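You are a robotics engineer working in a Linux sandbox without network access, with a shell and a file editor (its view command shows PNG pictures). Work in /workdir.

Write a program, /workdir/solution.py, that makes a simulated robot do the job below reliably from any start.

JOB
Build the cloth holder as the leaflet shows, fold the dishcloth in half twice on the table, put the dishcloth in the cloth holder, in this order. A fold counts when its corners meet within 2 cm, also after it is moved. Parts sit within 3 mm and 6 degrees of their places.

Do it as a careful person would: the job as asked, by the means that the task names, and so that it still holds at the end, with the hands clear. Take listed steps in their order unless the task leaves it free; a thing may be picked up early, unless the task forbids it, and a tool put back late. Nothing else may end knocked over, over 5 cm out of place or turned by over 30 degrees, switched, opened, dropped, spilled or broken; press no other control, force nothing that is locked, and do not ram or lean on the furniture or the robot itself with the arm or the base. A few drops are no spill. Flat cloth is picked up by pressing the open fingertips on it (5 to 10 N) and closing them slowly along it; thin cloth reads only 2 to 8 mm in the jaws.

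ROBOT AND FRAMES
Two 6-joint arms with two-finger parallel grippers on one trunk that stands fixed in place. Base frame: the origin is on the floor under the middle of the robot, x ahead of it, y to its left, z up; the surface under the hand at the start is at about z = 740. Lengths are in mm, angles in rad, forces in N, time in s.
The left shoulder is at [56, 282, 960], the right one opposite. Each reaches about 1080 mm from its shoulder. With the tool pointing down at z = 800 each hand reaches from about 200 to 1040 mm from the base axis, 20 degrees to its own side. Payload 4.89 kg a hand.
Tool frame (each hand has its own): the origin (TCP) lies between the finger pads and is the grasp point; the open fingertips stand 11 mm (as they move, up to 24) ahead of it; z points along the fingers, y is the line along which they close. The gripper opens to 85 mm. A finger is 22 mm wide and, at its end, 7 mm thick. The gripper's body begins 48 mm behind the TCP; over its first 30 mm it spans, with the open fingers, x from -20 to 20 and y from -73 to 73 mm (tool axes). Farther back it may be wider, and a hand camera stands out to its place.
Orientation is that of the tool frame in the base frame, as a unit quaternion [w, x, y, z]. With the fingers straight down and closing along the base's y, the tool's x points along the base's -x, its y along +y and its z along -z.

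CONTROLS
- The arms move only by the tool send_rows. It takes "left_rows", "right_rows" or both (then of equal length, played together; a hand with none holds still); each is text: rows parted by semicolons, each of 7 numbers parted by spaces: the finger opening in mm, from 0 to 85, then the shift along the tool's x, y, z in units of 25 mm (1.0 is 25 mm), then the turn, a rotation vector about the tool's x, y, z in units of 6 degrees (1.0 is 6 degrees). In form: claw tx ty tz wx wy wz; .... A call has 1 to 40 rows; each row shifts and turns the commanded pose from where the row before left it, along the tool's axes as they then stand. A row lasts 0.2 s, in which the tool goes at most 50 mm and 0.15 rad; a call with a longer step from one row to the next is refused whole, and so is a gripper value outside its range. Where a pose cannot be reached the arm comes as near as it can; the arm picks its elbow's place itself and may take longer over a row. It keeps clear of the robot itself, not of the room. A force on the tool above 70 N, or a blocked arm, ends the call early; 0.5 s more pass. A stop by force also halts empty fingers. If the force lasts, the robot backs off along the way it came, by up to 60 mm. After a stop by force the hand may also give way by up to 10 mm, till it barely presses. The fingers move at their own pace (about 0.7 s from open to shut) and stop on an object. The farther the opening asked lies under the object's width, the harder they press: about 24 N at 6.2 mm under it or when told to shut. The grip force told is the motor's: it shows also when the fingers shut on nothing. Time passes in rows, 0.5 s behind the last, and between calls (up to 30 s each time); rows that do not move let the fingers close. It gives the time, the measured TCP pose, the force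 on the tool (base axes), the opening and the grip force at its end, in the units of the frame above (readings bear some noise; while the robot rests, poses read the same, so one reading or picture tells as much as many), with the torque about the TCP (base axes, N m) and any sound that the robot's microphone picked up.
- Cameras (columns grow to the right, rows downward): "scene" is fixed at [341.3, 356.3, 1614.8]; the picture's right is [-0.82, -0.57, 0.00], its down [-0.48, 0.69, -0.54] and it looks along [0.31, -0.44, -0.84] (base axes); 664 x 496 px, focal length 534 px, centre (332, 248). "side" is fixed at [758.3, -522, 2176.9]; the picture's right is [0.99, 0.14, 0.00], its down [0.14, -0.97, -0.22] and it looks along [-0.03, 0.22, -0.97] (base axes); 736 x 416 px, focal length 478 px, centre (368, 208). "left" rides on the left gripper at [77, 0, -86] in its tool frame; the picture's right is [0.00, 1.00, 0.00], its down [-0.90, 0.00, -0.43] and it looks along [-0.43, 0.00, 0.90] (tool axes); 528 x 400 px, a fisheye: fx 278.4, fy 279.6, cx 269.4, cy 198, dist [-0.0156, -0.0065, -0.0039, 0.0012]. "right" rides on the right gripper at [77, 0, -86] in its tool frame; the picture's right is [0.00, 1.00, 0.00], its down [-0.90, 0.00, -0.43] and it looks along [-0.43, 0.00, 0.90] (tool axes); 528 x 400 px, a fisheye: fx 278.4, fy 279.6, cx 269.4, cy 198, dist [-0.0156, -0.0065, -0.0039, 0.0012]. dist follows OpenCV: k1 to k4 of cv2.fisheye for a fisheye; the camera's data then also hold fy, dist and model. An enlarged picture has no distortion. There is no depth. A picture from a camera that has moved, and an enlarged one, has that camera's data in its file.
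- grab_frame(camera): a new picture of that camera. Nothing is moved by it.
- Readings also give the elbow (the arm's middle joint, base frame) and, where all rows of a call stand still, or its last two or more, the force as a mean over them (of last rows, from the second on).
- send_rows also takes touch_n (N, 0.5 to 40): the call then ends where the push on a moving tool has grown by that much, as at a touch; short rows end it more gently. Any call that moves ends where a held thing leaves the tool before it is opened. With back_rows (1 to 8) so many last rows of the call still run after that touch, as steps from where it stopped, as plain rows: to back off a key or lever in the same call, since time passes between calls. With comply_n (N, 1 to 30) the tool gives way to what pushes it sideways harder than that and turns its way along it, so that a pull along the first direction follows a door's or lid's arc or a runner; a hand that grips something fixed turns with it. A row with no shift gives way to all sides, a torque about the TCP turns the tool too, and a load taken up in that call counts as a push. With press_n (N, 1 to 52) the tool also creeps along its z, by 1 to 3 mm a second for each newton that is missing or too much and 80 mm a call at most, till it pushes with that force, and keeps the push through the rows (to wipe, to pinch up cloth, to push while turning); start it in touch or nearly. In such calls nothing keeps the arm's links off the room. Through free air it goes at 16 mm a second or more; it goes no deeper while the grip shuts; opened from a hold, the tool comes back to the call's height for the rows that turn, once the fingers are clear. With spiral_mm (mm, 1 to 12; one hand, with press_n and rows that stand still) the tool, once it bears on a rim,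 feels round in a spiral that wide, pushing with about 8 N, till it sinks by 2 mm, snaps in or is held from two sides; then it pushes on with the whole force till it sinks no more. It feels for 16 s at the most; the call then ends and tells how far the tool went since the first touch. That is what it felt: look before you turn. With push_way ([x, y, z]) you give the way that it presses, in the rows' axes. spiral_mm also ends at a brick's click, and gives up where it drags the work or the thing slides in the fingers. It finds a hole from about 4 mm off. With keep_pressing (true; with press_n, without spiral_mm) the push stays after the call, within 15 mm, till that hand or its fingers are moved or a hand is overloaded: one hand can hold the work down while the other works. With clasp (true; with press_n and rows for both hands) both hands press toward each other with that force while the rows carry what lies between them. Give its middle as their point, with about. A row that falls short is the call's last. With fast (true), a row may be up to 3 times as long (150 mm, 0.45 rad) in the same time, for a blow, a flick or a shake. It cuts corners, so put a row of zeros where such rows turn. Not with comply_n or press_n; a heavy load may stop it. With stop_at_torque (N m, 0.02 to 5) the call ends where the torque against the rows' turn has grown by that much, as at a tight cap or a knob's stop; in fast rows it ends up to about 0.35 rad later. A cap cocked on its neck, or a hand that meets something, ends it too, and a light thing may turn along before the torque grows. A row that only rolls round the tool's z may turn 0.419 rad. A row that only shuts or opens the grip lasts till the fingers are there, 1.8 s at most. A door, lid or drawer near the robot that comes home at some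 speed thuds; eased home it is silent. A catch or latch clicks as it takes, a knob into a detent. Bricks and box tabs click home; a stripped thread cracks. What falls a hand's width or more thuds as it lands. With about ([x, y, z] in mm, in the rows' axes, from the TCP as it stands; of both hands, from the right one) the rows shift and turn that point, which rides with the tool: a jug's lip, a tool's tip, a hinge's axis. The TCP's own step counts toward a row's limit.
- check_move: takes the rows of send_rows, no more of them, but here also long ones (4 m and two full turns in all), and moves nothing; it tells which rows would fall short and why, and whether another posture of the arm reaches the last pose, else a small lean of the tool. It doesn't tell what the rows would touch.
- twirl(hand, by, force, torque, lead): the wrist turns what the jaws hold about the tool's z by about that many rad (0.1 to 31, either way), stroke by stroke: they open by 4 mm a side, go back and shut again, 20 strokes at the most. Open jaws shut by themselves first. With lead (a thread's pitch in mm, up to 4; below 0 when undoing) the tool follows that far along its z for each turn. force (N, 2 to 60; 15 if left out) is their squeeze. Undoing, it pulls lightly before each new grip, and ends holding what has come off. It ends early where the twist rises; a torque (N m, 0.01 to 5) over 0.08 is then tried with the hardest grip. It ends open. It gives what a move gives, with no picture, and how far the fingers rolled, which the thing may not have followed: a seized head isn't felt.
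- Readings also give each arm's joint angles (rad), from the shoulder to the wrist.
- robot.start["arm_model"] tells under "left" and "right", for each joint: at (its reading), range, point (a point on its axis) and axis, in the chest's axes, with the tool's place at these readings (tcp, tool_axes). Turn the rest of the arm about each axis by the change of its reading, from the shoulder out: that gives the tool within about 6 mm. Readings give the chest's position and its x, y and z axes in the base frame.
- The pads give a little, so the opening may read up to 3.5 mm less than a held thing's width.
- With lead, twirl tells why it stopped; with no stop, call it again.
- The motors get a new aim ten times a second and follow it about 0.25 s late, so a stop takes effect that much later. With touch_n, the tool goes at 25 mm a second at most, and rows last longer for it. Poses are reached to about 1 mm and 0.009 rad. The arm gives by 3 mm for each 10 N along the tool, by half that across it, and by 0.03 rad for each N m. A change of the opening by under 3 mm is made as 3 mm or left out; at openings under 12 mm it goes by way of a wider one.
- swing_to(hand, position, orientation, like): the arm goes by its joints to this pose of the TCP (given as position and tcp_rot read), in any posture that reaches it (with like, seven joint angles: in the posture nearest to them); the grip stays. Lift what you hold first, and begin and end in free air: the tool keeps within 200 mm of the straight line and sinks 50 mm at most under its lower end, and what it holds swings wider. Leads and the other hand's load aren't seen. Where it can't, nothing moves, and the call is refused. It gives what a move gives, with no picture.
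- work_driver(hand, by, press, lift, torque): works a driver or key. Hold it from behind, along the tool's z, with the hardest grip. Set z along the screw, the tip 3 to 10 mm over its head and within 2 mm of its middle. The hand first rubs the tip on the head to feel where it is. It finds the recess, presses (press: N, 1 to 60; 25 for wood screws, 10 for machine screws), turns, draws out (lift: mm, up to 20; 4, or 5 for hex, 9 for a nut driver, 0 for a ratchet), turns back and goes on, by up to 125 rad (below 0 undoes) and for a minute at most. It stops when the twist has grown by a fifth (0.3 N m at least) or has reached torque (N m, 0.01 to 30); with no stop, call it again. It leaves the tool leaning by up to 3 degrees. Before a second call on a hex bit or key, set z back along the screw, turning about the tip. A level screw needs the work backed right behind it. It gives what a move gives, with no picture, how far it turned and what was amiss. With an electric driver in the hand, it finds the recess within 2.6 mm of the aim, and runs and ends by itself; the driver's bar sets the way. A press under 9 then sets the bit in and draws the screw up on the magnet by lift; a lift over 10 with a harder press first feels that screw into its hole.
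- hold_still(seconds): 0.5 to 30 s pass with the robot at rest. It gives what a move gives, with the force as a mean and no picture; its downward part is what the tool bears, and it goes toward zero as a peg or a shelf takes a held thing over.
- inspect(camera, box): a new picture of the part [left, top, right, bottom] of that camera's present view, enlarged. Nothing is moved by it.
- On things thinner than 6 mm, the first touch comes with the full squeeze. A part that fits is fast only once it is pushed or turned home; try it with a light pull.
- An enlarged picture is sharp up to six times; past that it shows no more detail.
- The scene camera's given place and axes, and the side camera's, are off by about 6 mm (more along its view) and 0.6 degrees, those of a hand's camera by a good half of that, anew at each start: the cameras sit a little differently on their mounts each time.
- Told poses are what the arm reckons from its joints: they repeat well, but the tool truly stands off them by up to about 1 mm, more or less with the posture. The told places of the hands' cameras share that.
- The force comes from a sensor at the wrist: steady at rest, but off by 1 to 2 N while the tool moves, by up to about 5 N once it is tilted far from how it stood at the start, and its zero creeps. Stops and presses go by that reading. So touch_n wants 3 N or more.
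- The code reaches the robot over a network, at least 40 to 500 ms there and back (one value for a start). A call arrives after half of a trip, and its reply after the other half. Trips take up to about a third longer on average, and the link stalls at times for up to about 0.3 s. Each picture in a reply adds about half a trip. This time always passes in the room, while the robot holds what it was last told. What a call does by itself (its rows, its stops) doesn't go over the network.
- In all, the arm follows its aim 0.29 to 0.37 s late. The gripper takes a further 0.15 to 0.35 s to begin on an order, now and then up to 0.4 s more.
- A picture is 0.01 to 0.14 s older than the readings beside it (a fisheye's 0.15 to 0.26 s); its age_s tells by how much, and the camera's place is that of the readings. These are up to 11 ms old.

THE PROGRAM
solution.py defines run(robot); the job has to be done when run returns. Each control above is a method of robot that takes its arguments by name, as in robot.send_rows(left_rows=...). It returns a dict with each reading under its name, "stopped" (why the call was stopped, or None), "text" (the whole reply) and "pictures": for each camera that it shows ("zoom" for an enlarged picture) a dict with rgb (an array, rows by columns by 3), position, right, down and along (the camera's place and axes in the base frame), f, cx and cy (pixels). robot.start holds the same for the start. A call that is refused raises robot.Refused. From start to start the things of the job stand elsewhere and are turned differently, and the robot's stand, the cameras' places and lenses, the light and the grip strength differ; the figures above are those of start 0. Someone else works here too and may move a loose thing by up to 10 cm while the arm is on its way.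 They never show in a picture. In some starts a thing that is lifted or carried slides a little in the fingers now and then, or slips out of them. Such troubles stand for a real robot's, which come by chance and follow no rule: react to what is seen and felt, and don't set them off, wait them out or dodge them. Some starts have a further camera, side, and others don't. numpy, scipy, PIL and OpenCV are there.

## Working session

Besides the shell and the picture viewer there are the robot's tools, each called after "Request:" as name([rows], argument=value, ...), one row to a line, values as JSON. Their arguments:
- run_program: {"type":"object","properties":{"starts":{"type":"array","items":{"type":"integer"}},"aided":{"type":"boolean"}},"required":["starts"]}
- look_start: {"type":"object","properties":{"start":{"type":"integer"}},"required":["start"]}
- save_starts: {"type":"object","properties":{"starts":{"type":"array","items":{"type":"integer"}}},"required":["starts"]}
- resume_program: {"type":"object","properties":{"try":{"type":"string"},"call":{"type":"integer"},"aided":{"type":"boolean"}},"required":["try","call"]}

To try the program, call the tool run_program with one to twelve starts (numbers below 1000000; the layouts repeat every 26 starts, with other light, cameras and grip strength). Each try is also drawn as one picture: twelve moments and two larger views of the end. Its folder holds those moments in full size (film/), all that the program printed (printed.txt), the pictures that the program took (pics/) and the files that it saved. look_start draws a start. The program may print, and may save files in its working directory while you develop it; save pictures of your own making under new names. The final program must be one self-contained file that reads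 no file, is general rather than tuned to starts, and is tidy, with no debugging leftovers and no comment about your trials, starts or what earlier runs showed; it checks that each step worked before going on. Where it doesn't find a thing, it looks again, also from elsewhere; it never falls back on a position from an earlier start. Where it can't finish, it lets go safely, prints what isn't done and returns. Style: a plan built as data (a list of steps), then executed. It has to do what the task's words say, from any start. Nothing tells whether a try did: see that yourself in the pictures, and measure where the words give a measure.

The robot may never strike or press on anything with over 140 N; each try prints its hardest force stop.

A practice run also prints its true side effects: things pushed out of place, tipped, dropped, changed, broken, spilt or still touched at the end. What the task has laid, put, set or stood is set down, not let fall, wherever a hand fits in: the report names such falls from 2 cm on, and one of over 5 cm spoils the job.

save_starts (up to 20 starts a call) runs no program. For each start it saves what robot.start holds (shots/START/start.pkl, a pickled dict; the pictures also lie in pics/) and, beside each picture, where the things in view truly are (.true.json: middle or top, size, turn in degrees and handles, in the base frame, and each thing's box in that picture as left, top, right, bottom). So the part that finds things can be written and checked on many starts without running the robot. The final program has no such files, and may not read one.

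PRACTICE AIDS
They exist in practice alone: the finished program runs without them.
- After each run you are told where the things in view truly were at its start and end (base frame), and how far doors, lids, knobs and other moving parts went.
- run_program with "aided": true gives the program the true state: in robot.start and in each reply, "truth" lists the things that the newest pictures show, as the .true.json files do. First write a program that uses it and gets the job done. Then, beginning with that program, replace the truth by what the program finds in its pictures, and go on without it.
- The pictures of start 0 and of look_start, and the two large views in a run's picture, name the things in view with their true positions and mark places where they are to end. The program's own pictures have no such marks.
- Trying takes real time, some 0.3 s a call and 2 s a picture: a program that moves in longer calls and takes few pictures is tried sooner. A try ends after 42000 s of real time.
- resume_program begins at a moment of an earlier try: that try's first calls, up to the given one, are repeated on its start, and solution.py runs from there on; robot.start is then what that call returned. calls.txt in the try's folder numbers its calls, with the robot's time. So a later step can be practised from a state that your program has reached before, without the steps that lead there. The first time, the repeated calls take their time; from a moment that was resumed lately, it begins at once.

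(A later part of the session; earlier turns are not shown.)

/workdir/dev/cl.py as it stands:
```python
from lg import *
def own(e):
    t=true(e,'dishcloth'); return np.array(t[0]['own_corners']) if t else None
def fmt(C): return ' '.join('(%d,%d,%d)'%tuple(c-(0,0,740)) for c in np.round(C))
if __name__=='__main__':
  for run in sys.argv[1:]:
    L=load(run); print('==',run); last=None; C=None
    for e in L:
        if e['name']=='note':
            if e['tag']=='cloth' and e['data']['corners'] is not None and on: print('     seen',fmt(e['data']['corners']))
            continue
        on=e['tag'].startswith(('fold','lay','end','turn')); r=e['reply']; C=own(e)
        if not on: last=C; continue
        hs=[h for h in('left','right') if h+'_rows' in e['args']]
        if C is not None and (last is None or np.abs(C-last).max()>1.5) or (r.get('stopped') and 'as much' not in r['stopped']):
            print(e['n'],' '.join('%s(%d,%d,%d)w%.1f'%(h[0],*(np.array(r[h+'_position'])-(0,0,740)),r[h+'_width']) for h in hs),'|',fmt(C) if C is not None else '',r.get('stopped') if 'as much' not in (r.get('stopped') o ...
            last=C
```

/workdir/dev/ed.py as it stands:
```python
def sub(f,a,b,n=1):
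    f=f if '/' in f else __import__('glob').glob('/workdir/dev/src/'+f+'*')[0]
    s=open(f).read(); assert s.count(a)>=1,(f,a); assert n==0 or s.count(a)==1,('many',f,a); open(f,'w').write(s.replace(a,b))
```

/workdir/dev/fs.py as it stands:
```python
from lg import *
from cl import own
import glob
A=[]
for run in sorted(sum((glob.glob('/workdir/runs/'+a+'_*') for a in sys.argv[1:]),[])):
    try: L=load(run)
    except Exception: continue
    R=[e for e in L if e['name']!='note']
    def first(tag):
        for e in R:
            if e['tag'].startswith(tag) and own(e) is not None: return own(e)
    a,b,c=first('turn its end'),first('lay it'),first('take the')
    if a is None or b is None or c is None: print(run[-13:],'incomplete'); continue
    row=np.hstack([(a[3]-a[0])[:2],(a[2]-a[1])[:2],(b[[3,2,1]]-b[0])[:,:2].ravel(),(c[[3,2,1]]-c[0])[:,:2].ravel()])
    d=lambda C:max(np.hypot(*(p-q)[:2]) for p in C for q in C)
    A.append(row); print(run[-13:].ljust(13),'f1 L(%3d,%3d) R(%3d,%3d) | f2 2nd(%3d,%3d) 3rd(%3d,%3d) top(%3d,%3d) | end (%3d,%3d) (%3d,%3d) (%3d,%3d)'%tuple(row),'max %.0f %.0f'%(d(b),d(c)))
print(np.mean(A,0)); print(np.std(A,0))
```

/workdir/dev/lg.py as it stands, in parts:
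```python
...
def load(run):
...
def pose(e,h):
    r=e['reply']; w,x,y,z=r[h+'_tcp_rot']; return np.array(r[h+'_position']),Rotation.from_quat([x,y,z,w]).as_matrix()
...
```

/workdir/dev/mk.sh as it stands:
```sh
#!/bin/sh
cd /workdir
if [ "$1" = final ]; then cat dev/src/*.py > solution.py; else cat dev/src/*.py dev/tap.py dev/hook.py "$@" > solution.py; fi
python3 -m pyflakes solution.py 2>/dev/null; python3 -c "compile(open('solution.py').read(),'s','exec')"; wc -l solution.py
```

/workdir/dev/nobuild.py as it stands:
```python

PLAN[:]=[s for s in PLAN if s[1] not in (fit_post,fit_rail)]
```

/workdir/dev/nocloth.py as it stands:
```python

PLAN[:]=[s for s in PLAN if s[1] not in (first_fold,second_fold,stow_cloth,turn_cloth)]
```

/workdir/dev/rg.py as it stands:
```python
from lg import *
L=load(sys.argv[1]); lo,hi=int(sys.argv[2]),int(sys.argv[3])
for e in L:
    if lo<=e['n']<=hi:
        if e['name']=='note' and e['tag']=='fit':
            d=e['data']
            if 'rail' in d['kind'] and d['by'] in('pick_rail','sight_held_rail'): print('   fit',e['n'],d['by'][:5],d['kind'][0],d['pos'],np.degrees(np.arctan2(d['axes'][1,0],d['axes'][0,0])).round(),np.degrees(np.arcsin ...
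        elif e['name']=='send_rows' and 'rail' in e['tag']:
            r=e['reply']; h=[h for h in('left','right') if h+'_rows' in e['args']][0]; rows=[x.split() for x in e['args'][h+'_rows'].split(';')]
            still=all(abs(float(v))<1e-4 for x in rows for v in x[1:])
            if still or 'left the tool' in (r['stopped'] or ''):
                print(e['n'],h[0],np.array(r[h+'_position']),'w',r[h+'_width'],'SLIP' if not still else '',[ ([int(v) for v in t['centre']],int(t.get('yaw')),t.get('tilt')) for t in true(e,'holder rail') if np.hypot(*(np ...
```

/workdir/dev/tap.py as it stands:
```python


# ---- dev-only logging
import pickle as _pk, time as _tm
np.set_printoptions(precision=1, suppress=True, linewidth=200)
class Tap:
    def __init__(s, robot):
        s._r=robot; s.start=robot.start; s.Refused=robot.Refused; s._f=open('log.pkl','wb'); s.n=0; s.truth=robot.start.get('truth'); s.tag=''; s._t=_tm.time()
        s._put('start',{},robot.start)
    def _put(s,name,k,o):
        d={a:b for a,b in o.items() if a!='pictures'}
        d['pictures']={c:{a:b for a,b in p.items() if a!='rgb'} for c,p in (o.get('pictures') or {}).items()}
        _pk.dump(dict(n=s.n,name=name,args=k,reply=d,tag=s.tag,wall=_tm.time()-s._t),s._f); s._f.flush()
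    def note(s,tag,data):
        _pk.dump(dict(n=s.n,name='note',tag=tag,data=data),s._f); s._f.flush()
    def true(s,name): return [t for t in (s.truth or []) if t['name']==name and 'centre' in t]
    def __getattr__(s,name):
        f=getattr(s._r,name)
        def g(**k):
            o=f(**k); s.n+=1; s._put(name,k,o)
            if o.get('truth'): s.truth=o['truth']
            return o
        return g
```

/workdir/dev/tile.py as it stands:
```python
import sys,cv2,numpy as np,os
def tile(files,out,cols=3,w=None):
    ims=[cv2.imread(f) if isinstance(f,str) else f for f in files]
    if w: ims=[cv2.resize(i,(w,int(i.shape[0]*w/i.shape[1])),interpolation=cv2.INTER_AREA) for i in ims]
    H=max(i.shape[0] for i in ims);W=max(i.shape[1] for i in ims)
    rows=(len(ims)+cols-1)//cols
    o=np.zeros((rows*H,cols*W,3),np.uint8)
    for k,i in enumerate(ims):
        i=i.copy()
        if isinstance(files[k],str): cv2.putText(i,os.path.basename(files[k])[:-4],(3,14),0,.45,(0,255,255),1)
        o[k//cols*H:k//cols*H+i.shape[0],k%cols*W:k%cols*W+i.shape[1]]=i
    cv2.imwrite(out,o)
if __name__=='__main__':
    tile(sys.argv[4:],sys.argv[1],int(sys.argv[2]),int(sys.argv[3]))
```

```bash
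cd /workdir/dev; python3 fs.py 062; python3 cl.py 062_start1003 | cut -c1-200
```

```text
062_start1003 f1 L(-10, -6) R( -4,  2) | f2 2nd(  3,-10) 3rd(  4,-13) top( 23,-12) | end ( -1, -8) (  4,-16) ( 21,-21) max 26 30
062_start1004 f1 L( -7, -5) R( -6,  3) | f2 2nd(  4, -8) 3rd(  3, -8) top( 22, -6) | end (-10,-10) ( -8,-13) (  8,-15) max 23 19
062_start1008 f1 L( -1, -2) R( -2,  6) | f2 2nd(  3, -2) 3rd(  0, -2) top( 17, -1) | end ( -5, -3) ( -6, -5) (  8, -7) max 17 14
062_start1011 incomplete
[ -6.   -4.3  -4.    3.7   3.3  -6.7   2.3  -7.7  20.7  -6.3  -5.3  -7.   -3.3 -11.3  12.3 -14.3]
[3.7 1.7 1.6 1.7 0.5 3.4 1.7 4.5 2.6 4.5 3.7 2.9 5.2 4.6 6.1 5.7]
== 062_start1003
     seen (597,77,5) (598,-226,5) (905,-231,5) (906,73,5)
43 r(593,-86,19)w70.4 | (553,66,3) (552,-237,5) (856,-242,3) (857,58,3) 
     seen (549,65,5) (551,-238,5) (858,-240,5) (858,62,5)
49 l(840,37,27)w8.3 r(840,-215,27)w6.7 | (571,67,3) (571,-236,5) (844,-241,4) (843,56,4) 
50 l(583,43,38)w4.0 r(609,-208,39)w4.0 | (570,67,3) (571,-236,5) (625,-232,21) (597,62,20) 
51 l(583,43,38)w30.1 r(609,-208,38)w30.1 | (571,67,3) (571,-236,5) (646,-212,20) (574,59,36) 
52 l(530,43,103)w30.1 r(556,-208,104)w30.1 | (571,67,3) (571,-236,5) (567,-234,17) (561,61,13) 
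     seen (561,62,14) (567,-234,14) (723,-246,14) (717,64,14)
59 r(699,-87,19)w80.8 | (841,-3,3) (549,-26,5) (551,-21,16) (835,5,13) 
60 r(722,-87,363)w80.3 | (843,-4,3) (549,-26,5) (551,-21,17) (837,4,13) 
     seen (549,-20,14) (549,-177,14) (851,-151,14) (837,7,14)
     seen (549,-21,14) (549,-177,14) (852,-151,14) (838,7,14)
67 r(682,-97,23)w70.7 | (831,-8,3) (531,-25,5) (533,-21,16) (825,1,13) 
     seen (531,-20,14) (533,-177,14) (832,-154,14) (825,4,14)
74 r(537,-95,29)w4.8 | (831,-8,3) (532,-29,12) (534,-22,20) (825,1,13) 
75 r(802,-75,46)w4.5 | (831,-8,3) (810,-10,32) (823,-1,34) (825,1,12) 
76 r(802,-75,46)w15.7 | (831,-8,3) (811,-7,28) (824,0,30) (825,1,11) 
77 r(825,-76,39)w65.6 | (831,-8,3) (811,-4,20) (828,2,12) (825,2,7) 
     seen (670,-21,25) (687,-162,25) (845,-151,25) (811,-2,25)
81 r(753,-83,28)w80.8 | (831,-7,3) (809,-3,21) (828,2,13) (826,2,7) 
83 r(620,-36,27)w80.8 | (562,52,3) (552,31,20) (551,51,13) (552,49,7) 
84 r(659,-35,235)w80.3 | (560,52,3) (551,31,20) (549,51,13) (550,49,7) 
     seen (548,32,25) (547,-108,25) (689,-109,25) (704,40,25)
89 r(619,-35,27)w80.8 | (526,-93,2) (550,-105,20) (530,-106,12) (529,-103,7) 
     seen (549,49,25) (547,-109,25) (687,-111,25) (701,22,25)
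     seen (549,48,25) (547,-108,25) (687,-112,25) (701,22,25)
101 r(596,-30,30)w70.7 | (508,-94,-11) (529,-107,19) (510,-107,2) (510,-103,-3) 
     seen (526,47,25) (527,-109,25) (665,-111,25) (676,26,25)
108 l(546,-71,15)w80.3 | (517,-93,-15) (528,-107,19) (510,-107,4) (509,-103,-2) 
109 l(546,-71,15)w66.4 | (527,-94,-12) (529,-107,20) (510,-106,7) (508,-102,3) 
110 l(538,-71,29)w66.4 | (519,-94,2) (530,-107,29) (512,-106,26) (510,-103,21) 
111 l(538,-71,30)w10.9 | (537,-92,23) (539,-102,46) (523,-102,49) (518,-97,41) 
112 l(745,210,219)w10.4 | (745,190,212) (746,179,234) (730,180,237) (725,185,230) 
113 l(633,207,47)w10.9 | (633,187,40) (635,176,62) (618,177,65) (613,182,58) 
114 l(648,207,60)w50.4 | (630,186,43) (633,179,71) (615,183,72) (612,187,68) 
115 l(597,206,92)w50.4 | (596,197,17) (617,176,31) (600,181,23) (595,189,20) 
     seen (641,313,37) (616,175,37) (750,151,37) (785,286,37)
```

```bash
cd /workdir/dev; python3 - <<'E'
from ed import sub
sub('e_','(72, 30, 17)','(72, 38, 17)')
sub('e_','(-35, -76, 9)','(-35, -73, 9)')
E
python3 cl.py 062_start1011 057_start1011 | cut -c1-200 | head -42; python3 - <<'E'
from lg import *
from tile import tile
L=load('/workdir/runs/062_start1011')
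F=[e['file'] for e in L if 'file' in e and e['tag'].startswith('fold')]
tile(F[-10:-7],'/tmp/a.png',3,450)
E
```

```text
== 062_start1011
     seen (497,125,5) (498,-173,5) (806,-172,5) (783,133,5)
51 r(493,-42,19)w70.8 | (450,107,3) (458,-193,5) (762,-187,3) (752,111,3) 
     seen (447,107,5) (457,-195,5) (765,-186,5) (754,115,5)
57 r(492,-44,19)w70.8 | (446,105,3) (452,-195,5) (756,-190,3) (747,109,3) 
     seen (443,106,5) (452,-196,5) (760,-189,5) (750,113,5)
63 l(733,88,27)w6.5 r(741,-165,27)w6.7 | (468,111,3) (472,-191,5) (744,-184,3) (735,105,2) 
64 l(477,84,39)w4.3 r(509,-164,37)w6.0 | (464,116,3) (474,-186,5) (526,-182,18) (491,102,22) 
65 l(477,84,40)w30.5 r(509,-164,37)w30.0 | (464,115,3) (474,-185,5) (544,-180,15) (494,106,41) 
66 l(425,84,104)w30.5 r(456,-166,104)w30.0 | (464,115,3) (474,-185,5) (544,-180,15) (533,110,15) 
     seen (461,113,14) (474,-180,14) (628,-190,14) (604,118,14)
     seen (461,114,14) (474,-179,14) (629,-191,14) (603,117,14)
     seen (460,114,14) (474,-179,14) (628,-191,14) (603,117,14)
     seen (461,114,14) (473,-180,14) (628,-190,14) (603,118,14)
     seen (461,114,14) (473,-180,14) (628,-191,14) (603,117,14)
     seen (461,114,14) (473,-179,14) (628,-190,14) (603,118,14)
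     seen (461,113,14) (474,-178,14) (628,-190,14) (603,117,14)
     seen (461,114,14) (473,-179,14) (628,-190,14) (603,117,14)
== 057_start1011
     seen (488,122,5) (498,-176,5) (807,-174,5) (785,133,5)
222 r(494,-39,19)w70.3 | (452,111,3) (460,-189,5) (763,-185,3) (755,114,3) 
     seen (449,112,5) (458,-190,5) (766,-185,5) (758,117,5)
228 r(492,-39,19)w70.3 | (447,110,3) (453,-191,5) (757,-187,3) (750,112,3) 
     seen (444,110,5) (452,-192,5) (760,-188,5) (753,115,5)
234 l(734,89,27)w5.3 r(742,-164,27)w6.7 | (476,118,3) (474,-184,5) (746,-182,2) (736,108,2) 
235 l(479,90,38)w4.8 r(509,-153,38)w4.1 | (464,118,3) (476,-183,5) (524,-170,19) (495,109,19) 
236 l(479,90,38)w29.5 r(509,-153,37)w30.0 | (464,119,3) (475,-182,5) (528,-155,31) (472,110,36) 
237 l(426,87,103)w29.5 r(456,-153,103)w30.0 | (464,119,3) (475,-182,5) (473,-175,17) (456,112,13) 
     seen (455,116,14) (471,-175,14) (627,-187,14) (608,122,14)
244 r(597,-38,19)w80.9 | (736,49,3) (446,16,5) (453,20,17) (728,56,13) 
245 r(619,-39,363)w80.4 | (739,47,3) (446,17,5) (453,19,17) (732,55,13) 
     seen (453,22,14) (452,-136,14) (752,-97,14) (737,57,14)
     seen (452,22,14) (451,-136,14) (753,-97,14) (737,57,14)
252 r(585,-49,23)w70.8 | (729,48,3) (426,21,5) (433,25,17) (721,56,13) 
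     seen (433,27,14) (437,-130,14) (733,-96,14) (726,58,14)
260 l(437,-49,29)w4.8 | (729,48,3) (427,17,10) (435,24,19) (721,56,13) 
261 l(706,-21,48)w4.3 | (729,48,3) (712,44,37) (722,53,36) (721,56,13) 
262 l(706,-21,48)w14.4 | (729,48,3) (713,47,33) (724,54,31) (722,56,13) 
263 l(728,-21,39)w64.8 | (729,48,3) (714,51,25) (728,56,12) (722,57,8) 
     seen (570,33,25) (588,-108,25) (749,-95,25) (715,53,25)
268 r(657,-29,27)w80.9 | (729,48,3) (712,52,24) (728,56,12) (722,57,8) 
270 r(521,-39,27)w80.9 | (459,43,3) (451,26,24) (452,43,11) (450,39,7) 
```

View /tmp/a.png

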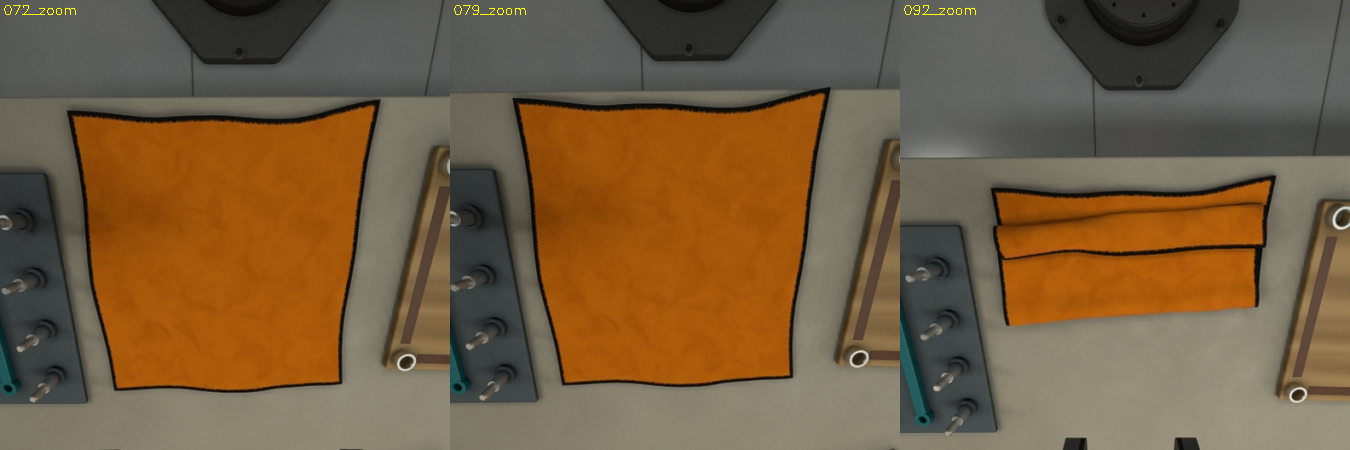

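```bash
cd /workdir/dev; cat > f11.py <<'E'
from lg import *
from cl import own
X=[]
for run in sorted(sum((glob.glob('/workdir/runs/'+a+'_*') for a in sys.argv[1:]),[])):
    try: L=load(run)
    except Exception: continue
    R=[e for e in L if e['name']!='note' and e['tag'].startswith('fold the')]
    i=[k for k,e in enumerate(R) if e['name']=='send_rows' and e['args'].get('press_n')==7]
    if not i or own(R[0]) is None: continue
    i=i[-1]; b,p,m,o,c=[own(R[k]) for k in range(i-1,i+4)]
    s=[e['data']['corners'] for e in L if e['name']=='note' and e['tag']=='cloth' and e['n']<R[i]['n']][-1]
    row=[]
    for h,n,f in (('left',0,3),('right',1,2)):
        P,A=pose(R[i],h); T0=P+24*A[:,2]; lean=np.degrees(np.arcsin(A[1,2])); P,A=pose(R[i+1],h); T=P+24*A[:,2]
        row+=[lean,R[i]['reply'][h+'_width'],(s-b)[n,0],(b[f]-T0)[0],(c-b)[n,0],(c-b)[n,1],(c[f]-T)[0],(c[f]-T)[1],(o[f]-T)[0],o[f,2]-740,(c[f]-c[n])[0],(c[f]-c[n])[1]]
    X.append(row); print(run[-13:],' | '.join(['ln%3.0f w%4.1f see%3.0f in%3.0f drag(%3.0f,%3.0f) flap(%3.0f,%3.0f) open(%3.0f,z%2.0f) res(%3.0f,%3.0f)']*2)%tuple(row))
print(np.mean(X,0)); print(np.std(X,0))
E
python3 f11.py 047 053 057 062
```

```text
s/047_start58 ln -0 w 6.8 see -1 in 15 drag( 10,  4) flap(-33, 26) open(-19,z35) res(  4,  2) | ln  0 w 6.8 see -3 in 17 drag( 23,  3) flap(-50,-19) open(  3,z35) res( -5, 16)
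s/047_start70 ln -0 w 8.8 see -2 in 15 drag( 16, -1) flap(-29, 20) open(-22,z33) res(  1,  0) | ln  0 w 4.4 see -1 in 14 drag( 22, -2) flap(-52,-23) open(  9,z26) res( -4, 12)
s/047_start74 ln  0 w 4.0 see -2 in 13 drag( 16,  1) flap(-32, 22) open(-23,z33) res( -2,  0) | ln  0 w 7.2 see -2 in 14 drag( 22,  0) flap(-56,-27) open( 21,z20) res( -7,  8)
s/047_start76 ln -0 w 5.9 see -2 in 12 drag( 15,  1) flap(-30, 23) open(-22,z32) res(  0,  3) | ln  0 w 6.3 see -3 in 16 drag( 20,  0) flap(-56,-24) open( 17,z21) res( -8, 11)
s/047_start84 ln  0 w 8.4 see -4 in 16 drag( 15,  5) flap(-39, 20) open(-18,z36) res(-10, -7) | ln -0 w 3.9 see -0 in 13 drag( 25,  4) flap(-52,-21) open(  5,z32) res( -6,  9)
s/047_start95 ln -9 w 7.0 see -3 in 15 drag( 14,  0) flap(-29, 20) open(-22,z29) res(  3, -1) | ln -0 w 7.0 see -1 in 15 drag( 22,  0) flap(-53,-27) open( 22,z18) res( -5,  9)
s/053_start14 ln  0 w 6.8 see -5 in 14 drag( 12,  0) flap(-30, 20) open(-22,z34) res(  2,  2) | ln -0 w 6.8 see -1 in 15 drag( 20, -1) flap(-48,-28) open(  9,z29) res(  0, 10)
s/053_start74 ln -0 w 6.5 see -2 in 14 drag( 15,  0) flap(-32, 22) open(-23,z33) res( -1,  0) | ln  0 w 6.5 see -1 in 15 drag( 21,  0) flap(-55,-28) open( 21,z19) res( -7,  8)
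s/053_start84 ln -0 w 4.5 see -2 in 14 drag( 16,  1) flap(-35, 22) open(-25,z36) res( -5, -2) | ln -0 w 8.1 see -1 in 16 drag( 19,  0) flap(-55,-28) open( 17,z21) res( -4,  6)
057_start1001 ln -3 w 4.5 see -4 in 15 drag( 15,  1) flap(-29, 21) open(-22,z32) res(  1, -2) | ln -0 w 6.6 see -0 in 13 drag( 21,  0) flap(-52,-29) open( 17,z21) res( -2,  9)
057_start1002 ln -0 w 6.5 see -2 in 14 drag( 14,  3) flap(-28, 21) open(-22,z31) res(  4, -4) | ln  0 w 4.3 see  1 in 14 drag( 18, -1) flap(-48,-31) open( 11,z25) res(  6,  8)
057_start1003 ln -0 w 7.7 see -4 in 16 drag( 18,  1) flap(-30, 20) open(-22,z34) res( -4, -4) | ln -0 w 7.7 see -1 in 15 drag( 18,  1) flap(-52,-29) open( 10,z25) res(  0,  7)
057_start1004 ln -0 w 3.9 see -3 in 14 drag( 17,  1) flap(-29, 22) open(-22,z32) res( -2,  0) | ln -0 w 6.4 see -3 in 16 drag( 19,  0) flap(-56,-27) open( 10,z26) res( -6, 10)
057_start1005 ln-12 w 7.6 see -3 in 15 drag( 13,  1) flap(-29, 23) open(-22,z29) res(  4,  0) | ln -0 w 7.9 see -1 in 13 drag( 21,  1) flap(-54,-24) open( 17,z19) res( -5, 11)
057_start1006 ln -0 w 7.6 see -4 in 16 drag( 14,  1) flap(-29, 19) open(-22,z30) res(  1, -5) | ln  0 w 7.6 see  0 in 14 drag( 16,  1) flap(-52,-28) open( 10,z25) res(  4,  6)
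057_start1007 ln -3 w 7.2 see -2 in 14 drag( 16,  1) flap(-29, 22) open(-22,z30) res(  1, -1) | ln  0 w 6.7 see -1 in 16 drag( 19,  0) flap(-55,-26) open( 12,z23) res( -3, 11)
057_start1008 ln -0 w 6.4 see -0 in 13 drag( 17,  2) flap(-30, 21) open(-22,z32) res(  1, -1) | ln -0 w 6.4 see -0 in 15 drag( 19,  1) flap(-53,-28) open( 10,z25) res( -1,  9)
057_start1009 ln  0 w 7.2 see -2 in 14 drag( 16,  2) flap(-30, 20) open(-23,z32) res(  0,  0) | ln -0 w 6.8 see -1 in 16 drag( 20,  1) flap(-54,-28) open( 14,z22) res( -4, 10)
057_start1011 ln  0 w 5.3 see -2 in 15 drag( 18, 10) flap(-37, 21) open(-21,z36) res( -8, -7) | ln -0 w 6.7 see -1 in 14 drag( 22,  9) flap(-50,-22) open(  5,z31) res( -2,  7)
062_start1003 ln -0 w 8.3 see -4 in 16 drag( 18,  1) flap(-36, 17) open(-23,z36) res(-10, -6) | ln -0 w 6.7 see -1 in 15 drag( 19,  1) flap(-56,-25) open( 23,z20) res( -4,  2)
062_start1004 ln -0 w 6.4 see -3 in 15 drag( 18,  1) flap(-34, 19) open(-22,z35) res( -7, -5) | ln  0 w 6.7 see -2 in 16 drag( 18,  0) flap(-58,-25) open( 24,z21) res( -6,  3)
062_start1008 ln -0 w 7.3 see -2 in 14 drag( 22,  1) flap(-25, 21) open(-20,z32) res( -1, -2) | ln -0 w 6.4 see  1 in 12 drag( -1,  5) flap(-75,-19) open( 15,z15) res( -2,  6)
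062_start1011 ln -0 w 6.5 see -2 in 14 drag( 19, 10) flap( 42, 25) open(  3,z41) res( 69, -5) | ln -0 w 6.7 see -1 in 15 drag( 21, 10) flap( 21,-16) open( 21,z15) res( 70,  5)
[ -1.2   6.6  -2.5  14.5  15.8   2.  -27.8  21.2 -20.6  33.2   1.8  -2.   -0.    6.5  -1.   14.7  19.3   1.4 -50.9 -25.3  14.1  23.2  -0.    8.4]
[ 2.9  1.3  1.1  0.9  2.5  2.8 15.3  1.9  5.3  2.7 14.9  2.8  0.2  1.   1.1  1.1  4.7  2.9 16.2  3.7  6.   5.  15.3  3. ]
```

```bash
cd /workdir/dev; python3 - <<'E'
from ed import sub
sub('e_','(72, 38, 17)','(72, 43, 17)')
sub('e_','(48, -22, 17)','(50, -22, 17)')
sub('e_','(-35, -73, 9)','(-35, -74, 9)')
E
./mk.sh dev/nobuild.py
```

```text
1542 solution.py
```

Request:
run_program(starts=[1003,1004,1008,1011], aided=true)

```text
start 1003: the program ran to its end; ended at 340 s after 119 calls; force stops 0; side effects: none; picture: runs/063_start1003/film.png
truly, at the start (base frame, mm): cloth holder middle [780.0, 251.0, 754.0], turned -94.0 degrees; corner post middle [655.0, -305.0, 784.0], turned -90.0 degrees; corner post middle [715.0, -305.0, 784.0], turned -90.0 degrees; corner post middle [775.0, -305.0, 784.0], turned -90.0 degrees; corner post middle [835.0, -305.0, 784.0], turned -90.0 degrees; holder rail middle [688.0, -530.0, 747.0], turned -99.0 degrees; holder rail middle [745.0, -420.0, 757.0], turned -90.0 degrees; holder rail middle [779.0, -357.0, 757.0], turned -97.0 degrees; dishcloth middle [756.0, -81.0, 743.0], its own corners [[601.0, 78.0, 743.0], [598.0, -224.0, 745.0], [902.0, -233.0, 743.0], [904.0, 69.0, 743.0]], 100% lying open; table top [945.0, -90.0, 740.0], turned 90.0 degrees; cloth holder top [780.0, 251.0, 754.0], turned -94.0 degrees; rail board middle [745.0, -390.0, 750.0], turned -90.0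 degrees
truly, at the end (base frame, mm): cloth holder middle [700.0, 236.0, 754.0], turned -89.0 degrees; corner post middle [655.0, -305.0, 784.0], turned -90.0 degrees; corner post middle [715.0, -305.0, 784.0], turned -90.0 degrees; corner post middle [775.0, -305.0, 784.0], turned -90.0 degrees; corner post middle [835.0, -305.0, 784.0], turned -90.0 degrees; holder rail middle [688.0, -530.0, 747.0], turned -99.0 degrees; holder rail middle [745.0, -420.0, 757.0], turned -90.0 degrees; holder rail middle [779.0, -357.0, 757.0], turned -97.0 degrees; dishcloth middle [703.0, 226.0, 771.0], its own corners [[631.0, 168.0, 757.0], [628.0, 169.0, 774.0], [617.0, 167.0, 767.0], [623.0, 166.0, 762.0]], 25% lying open; table top [945.0, -90.0, 740.0], turned 90.0 degrees; cloth holder top [700.0, 236.0, 754.0], turned -89.0 degrees
wall 592

start 1004: the program ran to its end; ended at 302 s after 113 calls; force stops 0; side effects: none; picture: runs/063_start1004/film.png
truly, at the start (base frame, mm): cloth holder middle [649.0, 183.0, 754.0], turned -103.0 degrees; corner post middle [555.0, -355.0, 784.0], turned -90.0 degrees; corner post middle [615.0, -355.0, 784.0], turned -90.0 degrees; corner post middle [675.0, -355.0, 784.0], turned -90.0 degrees; corner post middle [735.0, -355.0, 784.0], turned -90.0 degrees; holder rail middle [604.0, -611.0, 754.0], turned -11.0 degrees; holder rail middle [591.0, -457.0, 757.0], turned 89.0 degrees; holder rail middle [645.0, -415.0, 757.0], turned -90.0 degrees; dishcloth middle [656.0, -131.0, 743.0], its own corners [[501.0, 27.0, 743.0], [498.0, -275.0, 745.0], [802.0, -283.0, 743.0], [804.0, 19.0, 743.0]], 100% lying open; table top [845.0, -140.0, 740.0], turned 90.0 degrees; cloth holder top [649.0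, 183.0, 754.0], turned -103.0 degrees; rail board middle [645.0, -440.0, 750.0], turned -90.0 degrees; red t-shirt middle [745.0, 566.0, 742.0], its own corners (two of the hem, then the upper outer ends) [[578.0, 335.0, 742.0], [911.0, 335.0, 742.0], [997.0, 681.0, 743.0], [493.0, 681.0, 743.0]], the middle of its top edge [745.0, 769.0, 742.0], 100% lying open; cloth holder leaflet middle [1001.0, -161.0, 873.0], turned -78.0 degrees
truly, at the end (base frame, mm): cloth holder middle [608.0, 192.0, 754.0], turned -92.0 degrees; corner post middle [555.0, -355.0, 784.0], turned -90.0 degrees; corner post middle [615.0, -355.0, 784.0], turned -90.0 degrees; corner post middle [675.0, -355.0, 784.0], turned -90.0 degrees; corner post middle [735.0, -355.0, 784.0], turned -90.0 degrees; holder rail middle [604.0, -611.0, 754.0], turned -11.0 degrees; holder rail middle [591.0, -457.0, 757.0], turned 89.0 degrees; holder rail middle [645.0, -415.0, 757.0], turned -90.0 degrees; dishcloth middle [607.0, 182.0, 772.0], its own corners [[530.0, 144.0, 757.0], [525.0, 133.0, 773.0], [516.0, 134.0, 763.0], [520.0, 135.0, 758.0]], 25% lying open; table top [845.0, -140.0, 740.0], turned 90.0 degrees; cloth holder top [608.0, 192.0, 754.0], turned -92.0 degrees; rail board middle [645.0, -440.0, 750.0], turned -90.0 degrees; red t-shirt middle [745.0, 566.0, 742.0], its own corners (two of the hem, then the upper outer ends) [[578.0, 335.0, 742.0], [911.0, 335.0, 742.0], [997.0, 681.0, 743.0], [493.0, 681.0, 743.0]], the middle of its top edge [745.0, 769.0, 742.0], 100% lying open
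wall 544

start 1008: the program ran to its end; ended at 281 s after 111 calls; force stops 0; side effects: none; picture: runs/063_start1008/film.png
truly, at the start (base frame, mm): cloth holder middle [634.0, 328.0, 754.0], turned -85.0 degrees; corner post middle [496.0, -204.0, 784.0], turned -93.0 degrees; corner post middle [556.0, -207.0, 784.0], turned -93.0 degrees; corner post middle [616.0, -210.0, 784.0], turned -93.0 degrees; corner post middle [676.0, -212.0, 784.0], turned -93.0 degrees; holder rail middle [563.0, -402.0, 757.0], turned -89.0 degrees; holder rail middle [581.0, -323.0, 757.0], turned -93.0 degrees; holder rail middle [499.0, -269.0, 757.0], turned 94.0 degrees; dishcloth middle [606.0, 19.0, 743.0], its own corners [[451.0, 177.0, 743.0], [448.0, -125.0, 745.0], [752.0, -133.0, 743.0], [754.0, 169.0, 743.0]], 100% lying open; table top [795.0, 10.0, 740.0], turned 90.0 degrees; cloth holder top [634.0, 328.0, 754.0], turned -85.0 degrees; rail board middle [582.0, -293.0, 750.0], turned -93.0 degrees; cloth holder leaflet middle [894.0, 41.0, 873.0], turned -94.0 degrees; red t-shirt middle [695.0, 716.0, 742.0], its own corners (two of the hem, then the upper outer ends) [[528.0, 485.0, 742.0], [861.0, 485.0, 742.0], [947.0, 831.0, 743.0], [443.0, 831.0, 743.0]], the middle of its top edge [695.0, 919.0, 742.0], 100% lying open
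truly, at the end (base frame, mm): cloth holder middle [613.0, 338.0, 754.0], turned -92.0 degrees; corner post middle [496.0, -204.0, 784.0], turned -93.0 degrees; corner post middle [556.0, -207.0, 784.0], turned -93.0 degrees; corner post middle [616.0, -210.0, 784.0], turned -93.0 degrees; corner post middle [676.0, -212.0, 784.0], turned -93.0 degrees; holder rail middle [563.0, -402.0, 757.0], turned -89.0 degrees; holder rail middle [581.0, -323.0, 757.0], turned -93.0 degrees; holder rail middle [499.0, -269.0, 757.0], turned 94.0 degrees; dishcloth middle [613.0, 331.0, 771.0], its own corners [[536.0, 276.0, 757.0], [536.0, 274.0, 774.0], [523.0, 277.0, 766.0], [530.0, 275.0, 762.0]], 25% lying open; table top [795.0, 10.0, 740.0], turned 90.0 degrees; cloth holder top [613.0, 338.0, 754.0], turned -92.0 degrees; red t-shirt middle [695.0, 716.0, 742.0], its own corners (two of the hem, then the upper outer ends) [[528.0, 485.0, 742.0], [861.0, 485.0, 742.0], [947.0, 831.0, 743.0], [443.0, 831.0, 743.0]], the middle of its top edge [695.0, 919.0, 742.0], 100% lying open
wall 500

start 1011: the program ran to its end; ended at 422 s after 142 calls; force stops 0; side effects: none; picture: runs/063_start1011/film.png
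truly, at the start (base frame, mm): cloth holder middle [680.0, 167.0, 754.0], turned -72.0 degrees; corner post middle [555.0, -255.0, 784.0], turned -90.0 degrees; corner post middle [615.0, -255.0, 784.0], turned -90.0 degrees; corner post middle [675.0, -255.0, 784.0], turned -90.0 degrees; corner post middle [735.0, -255.0, 784.0], turned -90.0 degrees; holder rail middle [584.0, -484.0, 747.0], turned -89.0 degrees; holder rail middle [645.0, -370.0, 757.0], turned -90.0 degrees; holder rail middle [645.0, -315.0, 757.0], turned -90.0 degrees; dishcloth middle [656.0, -30.0, 748.0], its own corners [[508.0, 126.0, 743.0], [498.0, -170.0, 745.0], [800.0, -181.0, 743.0], [799.0, 114.0, 775.0]], 100% lying open; table top [845.0, -40.0, 740.0], turned 90.0 degrees; cloth holder top [680.0, 167.0, 754.0], turned -72.0 degrees; rail board middle [645.0, -340.0, 750.0], turned -90.0 degrees
truly, at the end (base frame, mm): cloth holder middle [611.0, 284.0, 754.0], turned -92.0 degrees; corner post middle [555.0, -255.0, 784.0], turned -90.0 degrees; corner post middle [615.0, -255.0, 784.0], turned -90.0 degrees; corner post middle [675.0, -255.0, 784.0], turned -90.0 degrees; corner post middle [735.0, -255.0, 784.0], turned -90.0 degrees; holder rail middle [584.0, -484.0, 747.0], turned -89.0 degrees; holder rail middle [645.0, -370.0, 757.0], turned -90.0 degrees; holder rail middle [645.0, -315.0, 757.0], turned -90.0 degrees; dishcloth middle [611.0, 277.0, 770.0], its own corners [[529.0, 226.0, 757.0], [534.0, 219.0, 774.0], [522.0, 224.0, 767.0], [526.0, 225.0, 762.0]], 25% lying open; table top [845.0, -40.0, 740.0], turned 90.0 degrees; cloth holder top [611.0, 284.0, 754.0], turned -92.0 degrees; red t-shirt middle [745.0, 666.0, 742.0], its own corners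 (two of the hem, then the upper outer ends) [[578.0, 435.0, 742.0], [911.0, 435.0, 742.0], [997.0, 781.0, 743.0], [493.0, 781.0, 743.0]], the middle of its top edge [745.0, 869.0, 742.0], 100% lying open
turn its end to the front: a move was stopped in row 3 (right hand): the held thing left the tool; the commanded pose is now the measured one
wall 805
```

```bash
cd /workdir/dev; python3 fs.py 063; python3 f11.py 063
```

```text
063_start1003 f1 L(  1,  0) R( -5, 11) | f2 2nd( -1,  1) 3rd( -6,  4) top(  6, 11) | end ( -8, -2) (-14, -1) ( -3,  1) max 14 14
063_start1004 f1 L( -8, -5) R( -5, 11) | f2 2nd(  1, -9) 3rd( -1,-10) top( 10, -7) | end (-10, -9) (-14,-10) ( -5,-11) max 12 17
063_start1008 f1 L(  2,  0) R( -1, 13) | f2 2nd(  1,  2) 3rd( -4,  7) top( 10,  4) | end ( -6, -1) (-13,  1) (  0, -2) max 14 13
063_start1011 f1 L(  1, -1) R(  1, 16) | f2 2nd(  2,  0) 3rd(  2,  0) top( 14,  0) | end ( -3, -1) ( -7, -2) (  5, -7) max 14 13
[ -1.   -1.5  -2.5  12.8   0.8  -1.5  -2.2   0.2  10.    2.   -6.8  -3.2 -12.   -3.   -0.8  -4.8]
[4.1 2.1 2.6 2.  1.1 4.4 3.  6.4 2.8 6.5 2.6 3.3 2.9 4.2 3.8 4.6]
063_start1003 ln  0 w 7.7 see -1 in 15 drag( 13,  1) flap(-34, 23) open(-24,z33) res(  1,  0) | ln  0 w 8.0 see -2 in 15 drag( 21,  0) flap(-53,-31) open( 19,z19) res( -5, 11)
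063_start1004 ln -0 w 5.9 see -4 in 15 drag( 18,  8) flap(-36, 24) open(-18,z36) res( -8, -5) | ln -0 w 6.7 see -1 in 16 drag( 24,  9) flap(-51,-22) open(  6,z30) res( -5, 11)
063_start1008 ln  0 w 6.7 see -0 in 15 drag( 15,  1) flap(-32, 23) open(-22,z33) res(  2,  0) | ln -0 w 7.3 see -1 in 15 drag( 19,  0) flap(-53,-29) open( 11,z23) res( -1, 13)
063_start1011 ln -0 w 6.5 see -3 in 14 drag( 16,  0) flap(-30, 19) open(-25,z31) res(  1, -1) | ln  0 w 6.7 see -1 in 13 drag( 22, -1) flap(-46,-30) open( 11,z24) res(  1, 16)
[ -0.    6.7  -2.2  14.8  15.5   2.5 -33.   22.3 -22.3  33.2  -1.   -1.5   0.    7.2  -1.3  14.5  21.5   2.  -51.1 -28.   11.4  24.   -2.5  12.8]
[0.3 0.6 1.4 0.6 1.8 3.2 2.1 1.9 2.8 1.8 4.1 2.1 0.3 0.5 0.7 1.2 1.8 4.1 2.8 3.4 4.6 3.9 2.6 2. ]
```

```bash
cd /workdir/dev; python3 - <<'E'
from ed import sub
sub('e_','(72, 43, 17)','(72, 42, 17)')
sub('e_','(-35, -74, 9)','(-36, -74, 9)')
E
python3 cl.py 063_start1011 | cut -c1-180 | head -42; python3 res.py 058_start1000 "put on the back" dev/nocloth.py
```

```text
== 063_start1011
     seen (498,125,5) (498,-172,5) (806,-173,5) (784,132,5)
50 r(492,-43,19)w70.8 | (449,107,3) (456,-193,5) (760,-188,3) (751,110,3) 
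     seen (445,107,5) (455,-194,5) (763,-189,5) (754,113,5)
56 l(737,88,27)w6.5 r(746,-163,27)w6.7 | (467,108,3) (479,-194,5) (750,-184,3) (740,104,18) 
57 l(481,86,37)w5.3 r(511,-148,37)w4.1 | (465,108,3) (478,-194,5) (527,-168,20) (488,101,32) 
58 l(481,86,37)w30.5 r(511,-148,37)w30.0 | (464,107,3) (478,-194,5) (536,-161,24) (470,103,31) 
59 l(428,84,104)w30.5 r(459,-150,103)w30.0 | (464,107,3) (478,-194,5) (479,-178,20) (465,106,11) 
     seen (464,107,14) (478,-179,14) (632,-198,14) (618,113,14)
66 r(596,-43,20)w78.7 | (733,50,3) (443,14,5) (458,15,19) (731,49,11) 
67 r(596,-43,128)w81.1 | (736,49,3) (442,14,5) (457,15,19) (734,48,10) stopped in row 3 (right hand): the held thing left the tool; the commanded pose is now the measured one
70 r(598,-43,19)w83.5 | (737,49,3) (440,13,5) (455,14,19) (735,48,10) 
71 r(597,-43,20)w79.7 | (737,48,3) (442,14,5) (457,15,19) (735,47,11) 
73 r(596,-43,19)w79.9 | (697,-171,3) (638,119,5) (641,104,19) (695,-169,11) 
74 r(619,-42,363)w79.2 | (697,-174,3) (639,120,5) (642,105,19) (695,-172,11) 
     seen (487,93,14) (545,-198,14) (698,-173,14) (644,108,14)
79 r(596,-42,19)w79.9 | (757,9,3) (465,59,5) (479,55,18) (754,9,10) 
80 r(619,-43,363)w79.2 | (757,9,3) (462,58,5) (477,56,18) (754,9,10) 
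     seen (475,58,14) (429,-92,14) (727,-141,14) (756,11,14)
     seen (476,58,14) (429,-92,14) (727,-141,14) (756,11,14)
87 r(584,-33,22)w70.8 | (727,68,3) (426,46,5) (441,47,18) (724,67,10) 
     seen (438,49,14) (431,-108,14) (731,-85,14) (725,71,14)
95 l(438,-27,30)w4.3 | (727,69,3) (426,40,12) (440,44,19) (724,68,10) 
96 l(701,-7,47)w4.3 | (726,69,3) (704,48,54) (725,62,30) (724,68,9) 
97 l(701,-7,46)w15.1 | (726,69,3) (711,51,49) (725,64,26) (724,68,9) 
98 l(724,-7,39)w65.3 | (726,67,3) (717,52,37) (726,66,14) (724,67,8) 
99 l(430,692,223)w64.8 | (726,67,3) (717,61,22) (726,66,14) (724,67,8) 
     seen (570,53,25) (588,-94,25) (744,-83,25) (717,62,25)
105 r(522,7,27)w80.9 | (455,90,3) (457,78,23) (454,88,14) (455,88,8) 
     seen (454,79,25) (446,-65,25) (591,-68,25) (606,80,25)
111 r(519,7,26)w80.9 | (435,-64,3) (449,-62,22) (438,-64,14) (438,-64,8) 
112 r(561,8,236)w80.4 | (435,-64,3) (449,-64,21) (437,-64,14) (437,-64,8) 
     seen (449,87,25) (448,-66,25) (590,-71,25) (597,71,25)
     seen (449,87,25) (448,-66,25) (590,-71,25) (597,71,25)
123 r(497,9,30)w70.3 | (417,-65,-6) (428,-65,19) (417,-65,6) (418,-64,0) 
     seen (427,86,25) (426,-67,25) (568,-72,25) (573,73,25)
133 l(437,-29,30)w66.0 | (414,-65,2) (427,-66,22) (416,-65,13) (416,-64,7) 
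134 l(437,-29,30)w9.1 | (430,-60,17) (439,-63,43) (430,-66,40) (426,-64,29) 
135 l(652,254,222)w9.1 | (645,224,209) (653,220,235) (644,218,232) (642,219,222) 
136 l(543,257,47)w9.1 | (536,227,34) (545,223,61) (534,221,57) (532,223,45) 
137 l(557,257,60)w50.4 | (534,224,34) (540,218,55) (528,223,48) (530,224,42) 
138 l(507,258,91)w50.4 | (529,226,17) (534,219,34) (522,224,27) (526,225,22) 
1555 solution.py
resume 058_start1000 call 158
```

Request:
resume_program(try="058_start1000", call=461, aided=true)

```text
start 1000: the program ran to its end; ended at 1570 s after 235 calls; force stops 0; side effects: none; picture: runs/064_start1000/film.png
truly, at the start (base frame, mm): cloth holder middle [681.0, 98.0, 754.0], turned -103.0 degrees; corner post middle [605.0, -355.0, 784.0], turned -90.0 degrees; corner post middle [665.0, -355.0, 784.0], turned -90.0 degrees; corner post middle [725.0, -355.0, 784.0], turned -90.0 degrees; corner post middle [785.0, -355.0, 784.0], turned -90.0 degrees; holder rail middle [667.0, -594.0, 752.0], turned 110.0 degrees; holder rail middle [695.0, -470.0, 757.0], turned -90.0 degrees; holder rail middle [695.0, -415.0, 757.0], turned -90.0 degrees; dishcloth middle [706.0, -130.0, 747.0], its own corners [[556.0, 19.0, 781.0], [549.0, -272.0, 745.0], [853.0, -280.0, 743.0], [839.0, 22.0, 743.0]], 100% lying open; table top [895.0, -140.0, 740.0], turned 90.0 degrees; cloth holder top [681.0, 98.0, 754.0], turned -103.0 degrees; rail board middle [695.0, -440.0, 750.0], turned -90.0 degrees
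truly, at the end (base frame, mm): cloth holder middle [654.0, 184.0, 754.0], turned -90.0 degrees; corner post middle [757.0, 289.0, 788.0], turned -43.0 degrees; corner post middle [550.0, 288.0, 788.0], turned -90.0 degrees; corner post middle [758.0, 81.0, 788.0], turned -103.0 degrees; corner post middle [550.0, 80.0, 788.0], turned -92.0 degrees; holder rail middle [638.0, -97.0, 747.0], turned 0.0 degrees; holder rail middle [654.0, 289.0, 801.0], turned -90.0 degrees; holder rail middle [733.0, 56.0, 747.0], turned -89.0 degrees; dishcloth middle [759.0, 155.0, 765.0], its own corners [[623.0, 245.0, 757.0], [725.0, 118.0, 762.0], [695.0, 83.0, 797.0], [760.0, 77.0, 839.0]], 38% lying open; table top [895.0, -140.0, 740.0], turned 90.0 degrees; cloth holder top [654.0, 184.0, 754.0], turned -90.0 degrees; cloth holder leaflet middle [1045.0, -55.0, 873.0], turned -70.0 degrees; rail board middle [695.0, -440.0, 750.0], turned -90.0 degrees
put on the back rail: a move was stopped in row 5 (left hand): the held thing left the tool; the commanded pose is now the measured one
put on the back rail: the rail does not go onto its posts
put on the back rail: something is in the way at the rail
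put on the back rail: something is in the way at the rail
put on the back rail: something is in the way at the rail
put on the back rail: something is in the way at the rail
put on the back rail: something is in the way at the rail
put on the back rail: something is in the way at the rail
Not done: put on the back rail; take the hands clear
wall 1900
```

```bash
cd /workdir/dev; python3 rg.py 064_start1000 0 400
```

```text
   fit 20 pick_ t [763.5 -96.3 754. ] -122.0 0.7 1.0
22 l [773.8 -80.  767.3] w 14.0  [([764, -96, 751], 7, 90)]
26 l [638.2 -78.1 769.9] w 24.0  [([660, -97, 751], -180, 90)]
   fit 35 pick_ t [660.2 -97.7 750.4] -90.0 -2.4 1.0
37 l [660.2 -77.  767. ] w 14.0  [([660, -97, 751], 149, 90)]
38 l [638.4 -75.8 799.1] w 0.0 SLIP [([655, -94, 751], 91, 90)]
39 l [638.4 -75.9 798.7] w 40.0  [([655, -94, 751], 91, 90)]
   fit 51 pick_ t [654.6 -95.  756.5] -90.0 0.2 1.0
53 l [654.2 -74.6 769.8] w 14.0  [([655, -94, 751], 1, 90)]
57 l [638.6 -77.  769.2] w 23.5  [([651, -96, 752], 0, 35)]
   fit 64 pick_ r [644.2 -96.1 751.2] -90.0 0.0 1.0
66 l [644.6 -75.5 766.8] w 14.0  [([645, -96, 747], 0, 0)]
   fit 68 sight r [755.5 193.6 848. ] -88.0 -1.5 0.98
71 l [758.1 215.9 842.4] w 14.0  [([759, 195, 825], 2, 5), ([650, 295, 801], -88, 4)]
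   fit 77 sight r [756.5 192.5 848.9] -88.0 1.5 0.98
80 l [756.4 214.1 842.3] w 14.0  [([757, 195, 825], 0, 5), ([652, 295, 801], -89, 5)]
84 l [638.1 -76.5 770.3] w 24.0  [([638, -97, 747], 0, 0)]
   fit 91 pick_ r [638.5 -96.8 752.8] -90.0 1.3 1.0
93 l [638.  -76.7 766.7] w 14.0  [([638, -97, 747], 0, 0)]
   fit 95 sight r [757.7 189.7 849.8] -90.0 -0.8 0.95
99 l [756.5 212.6 842. ] w 14.0  [([757, 193, 825], 2, 5), ([651, 293, 801], -89, 5)]
   fit 104 sight r [758.  189.9 847.2] -89.0 0.7 0.98
107 l [755.8 210.3 844.2] w 14.0  [([757, 191, 825], 1, 5), ([652, 292, 801], -89, 5)]
112 l [637.4 -76.1 770.9] w 24.0  [([638, -96, 747], 0, 0)]
   fit 119 pick_ r [637.6 -95.6 752.8] -90.0 1.3 1.0
121 l [638.  -75.  766.8] w 14.0  [([638, -96, 747], 0, 0)]
   fit 123 sight r [757.1 185.5 844.3] -89.0 -1.5 0.93
126 l [760.1 208.7 846.3] w 14.0  [([761, 187, 825], 1, 5), ([655, 290, 801], -90, 4)]
   fit 132 sight r [758.1 184.4 844. ] -90.0 1.5 0.98
135 l [761.5 209.8 844.3] w 14.0  [([763, 190, 823], 3, 4), ([654, 291, 801], -90, 4)]
136 l [761.6 209.8 844.7] w 32.1  [([774, 183, 797], 9, 11), ([654, 286, 801], -91, 5)]
   fit 149 pick_ r [733.3  56.7 751.6] 1.0 -0.0 0.95
   fit 163 pick_ r [776.2 182.2 817. ] -80.0 -3.2 0.49
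165 l [763.7 251.4 834.4] w 14.0  [([776, 184, 797], 11, 11), ([654, 286, 801], -91, 5)]
169 l [637.9 -26.2 772.3] w 24.0  [([638, -97, 747], 0, 0), ([733, 56, 747], -89, 0)]
   fit 178 pick_ r [732.5  56.  751.3] 1.0 0.2 0.78
   fit 192 pick_ r [733.   56.1 752.4] 1.0 0.1 1.0
   fit 204 pick_ r [732.3  56.3 752.3] 1.0 0.2 0.94
   fit 216 pick_ r [732.3  56.  752.2] 1.0 -0.1 0.98
   fit 230 pick_ r [732.8  56.1 752.3] 1.0 0.2 0.96
```

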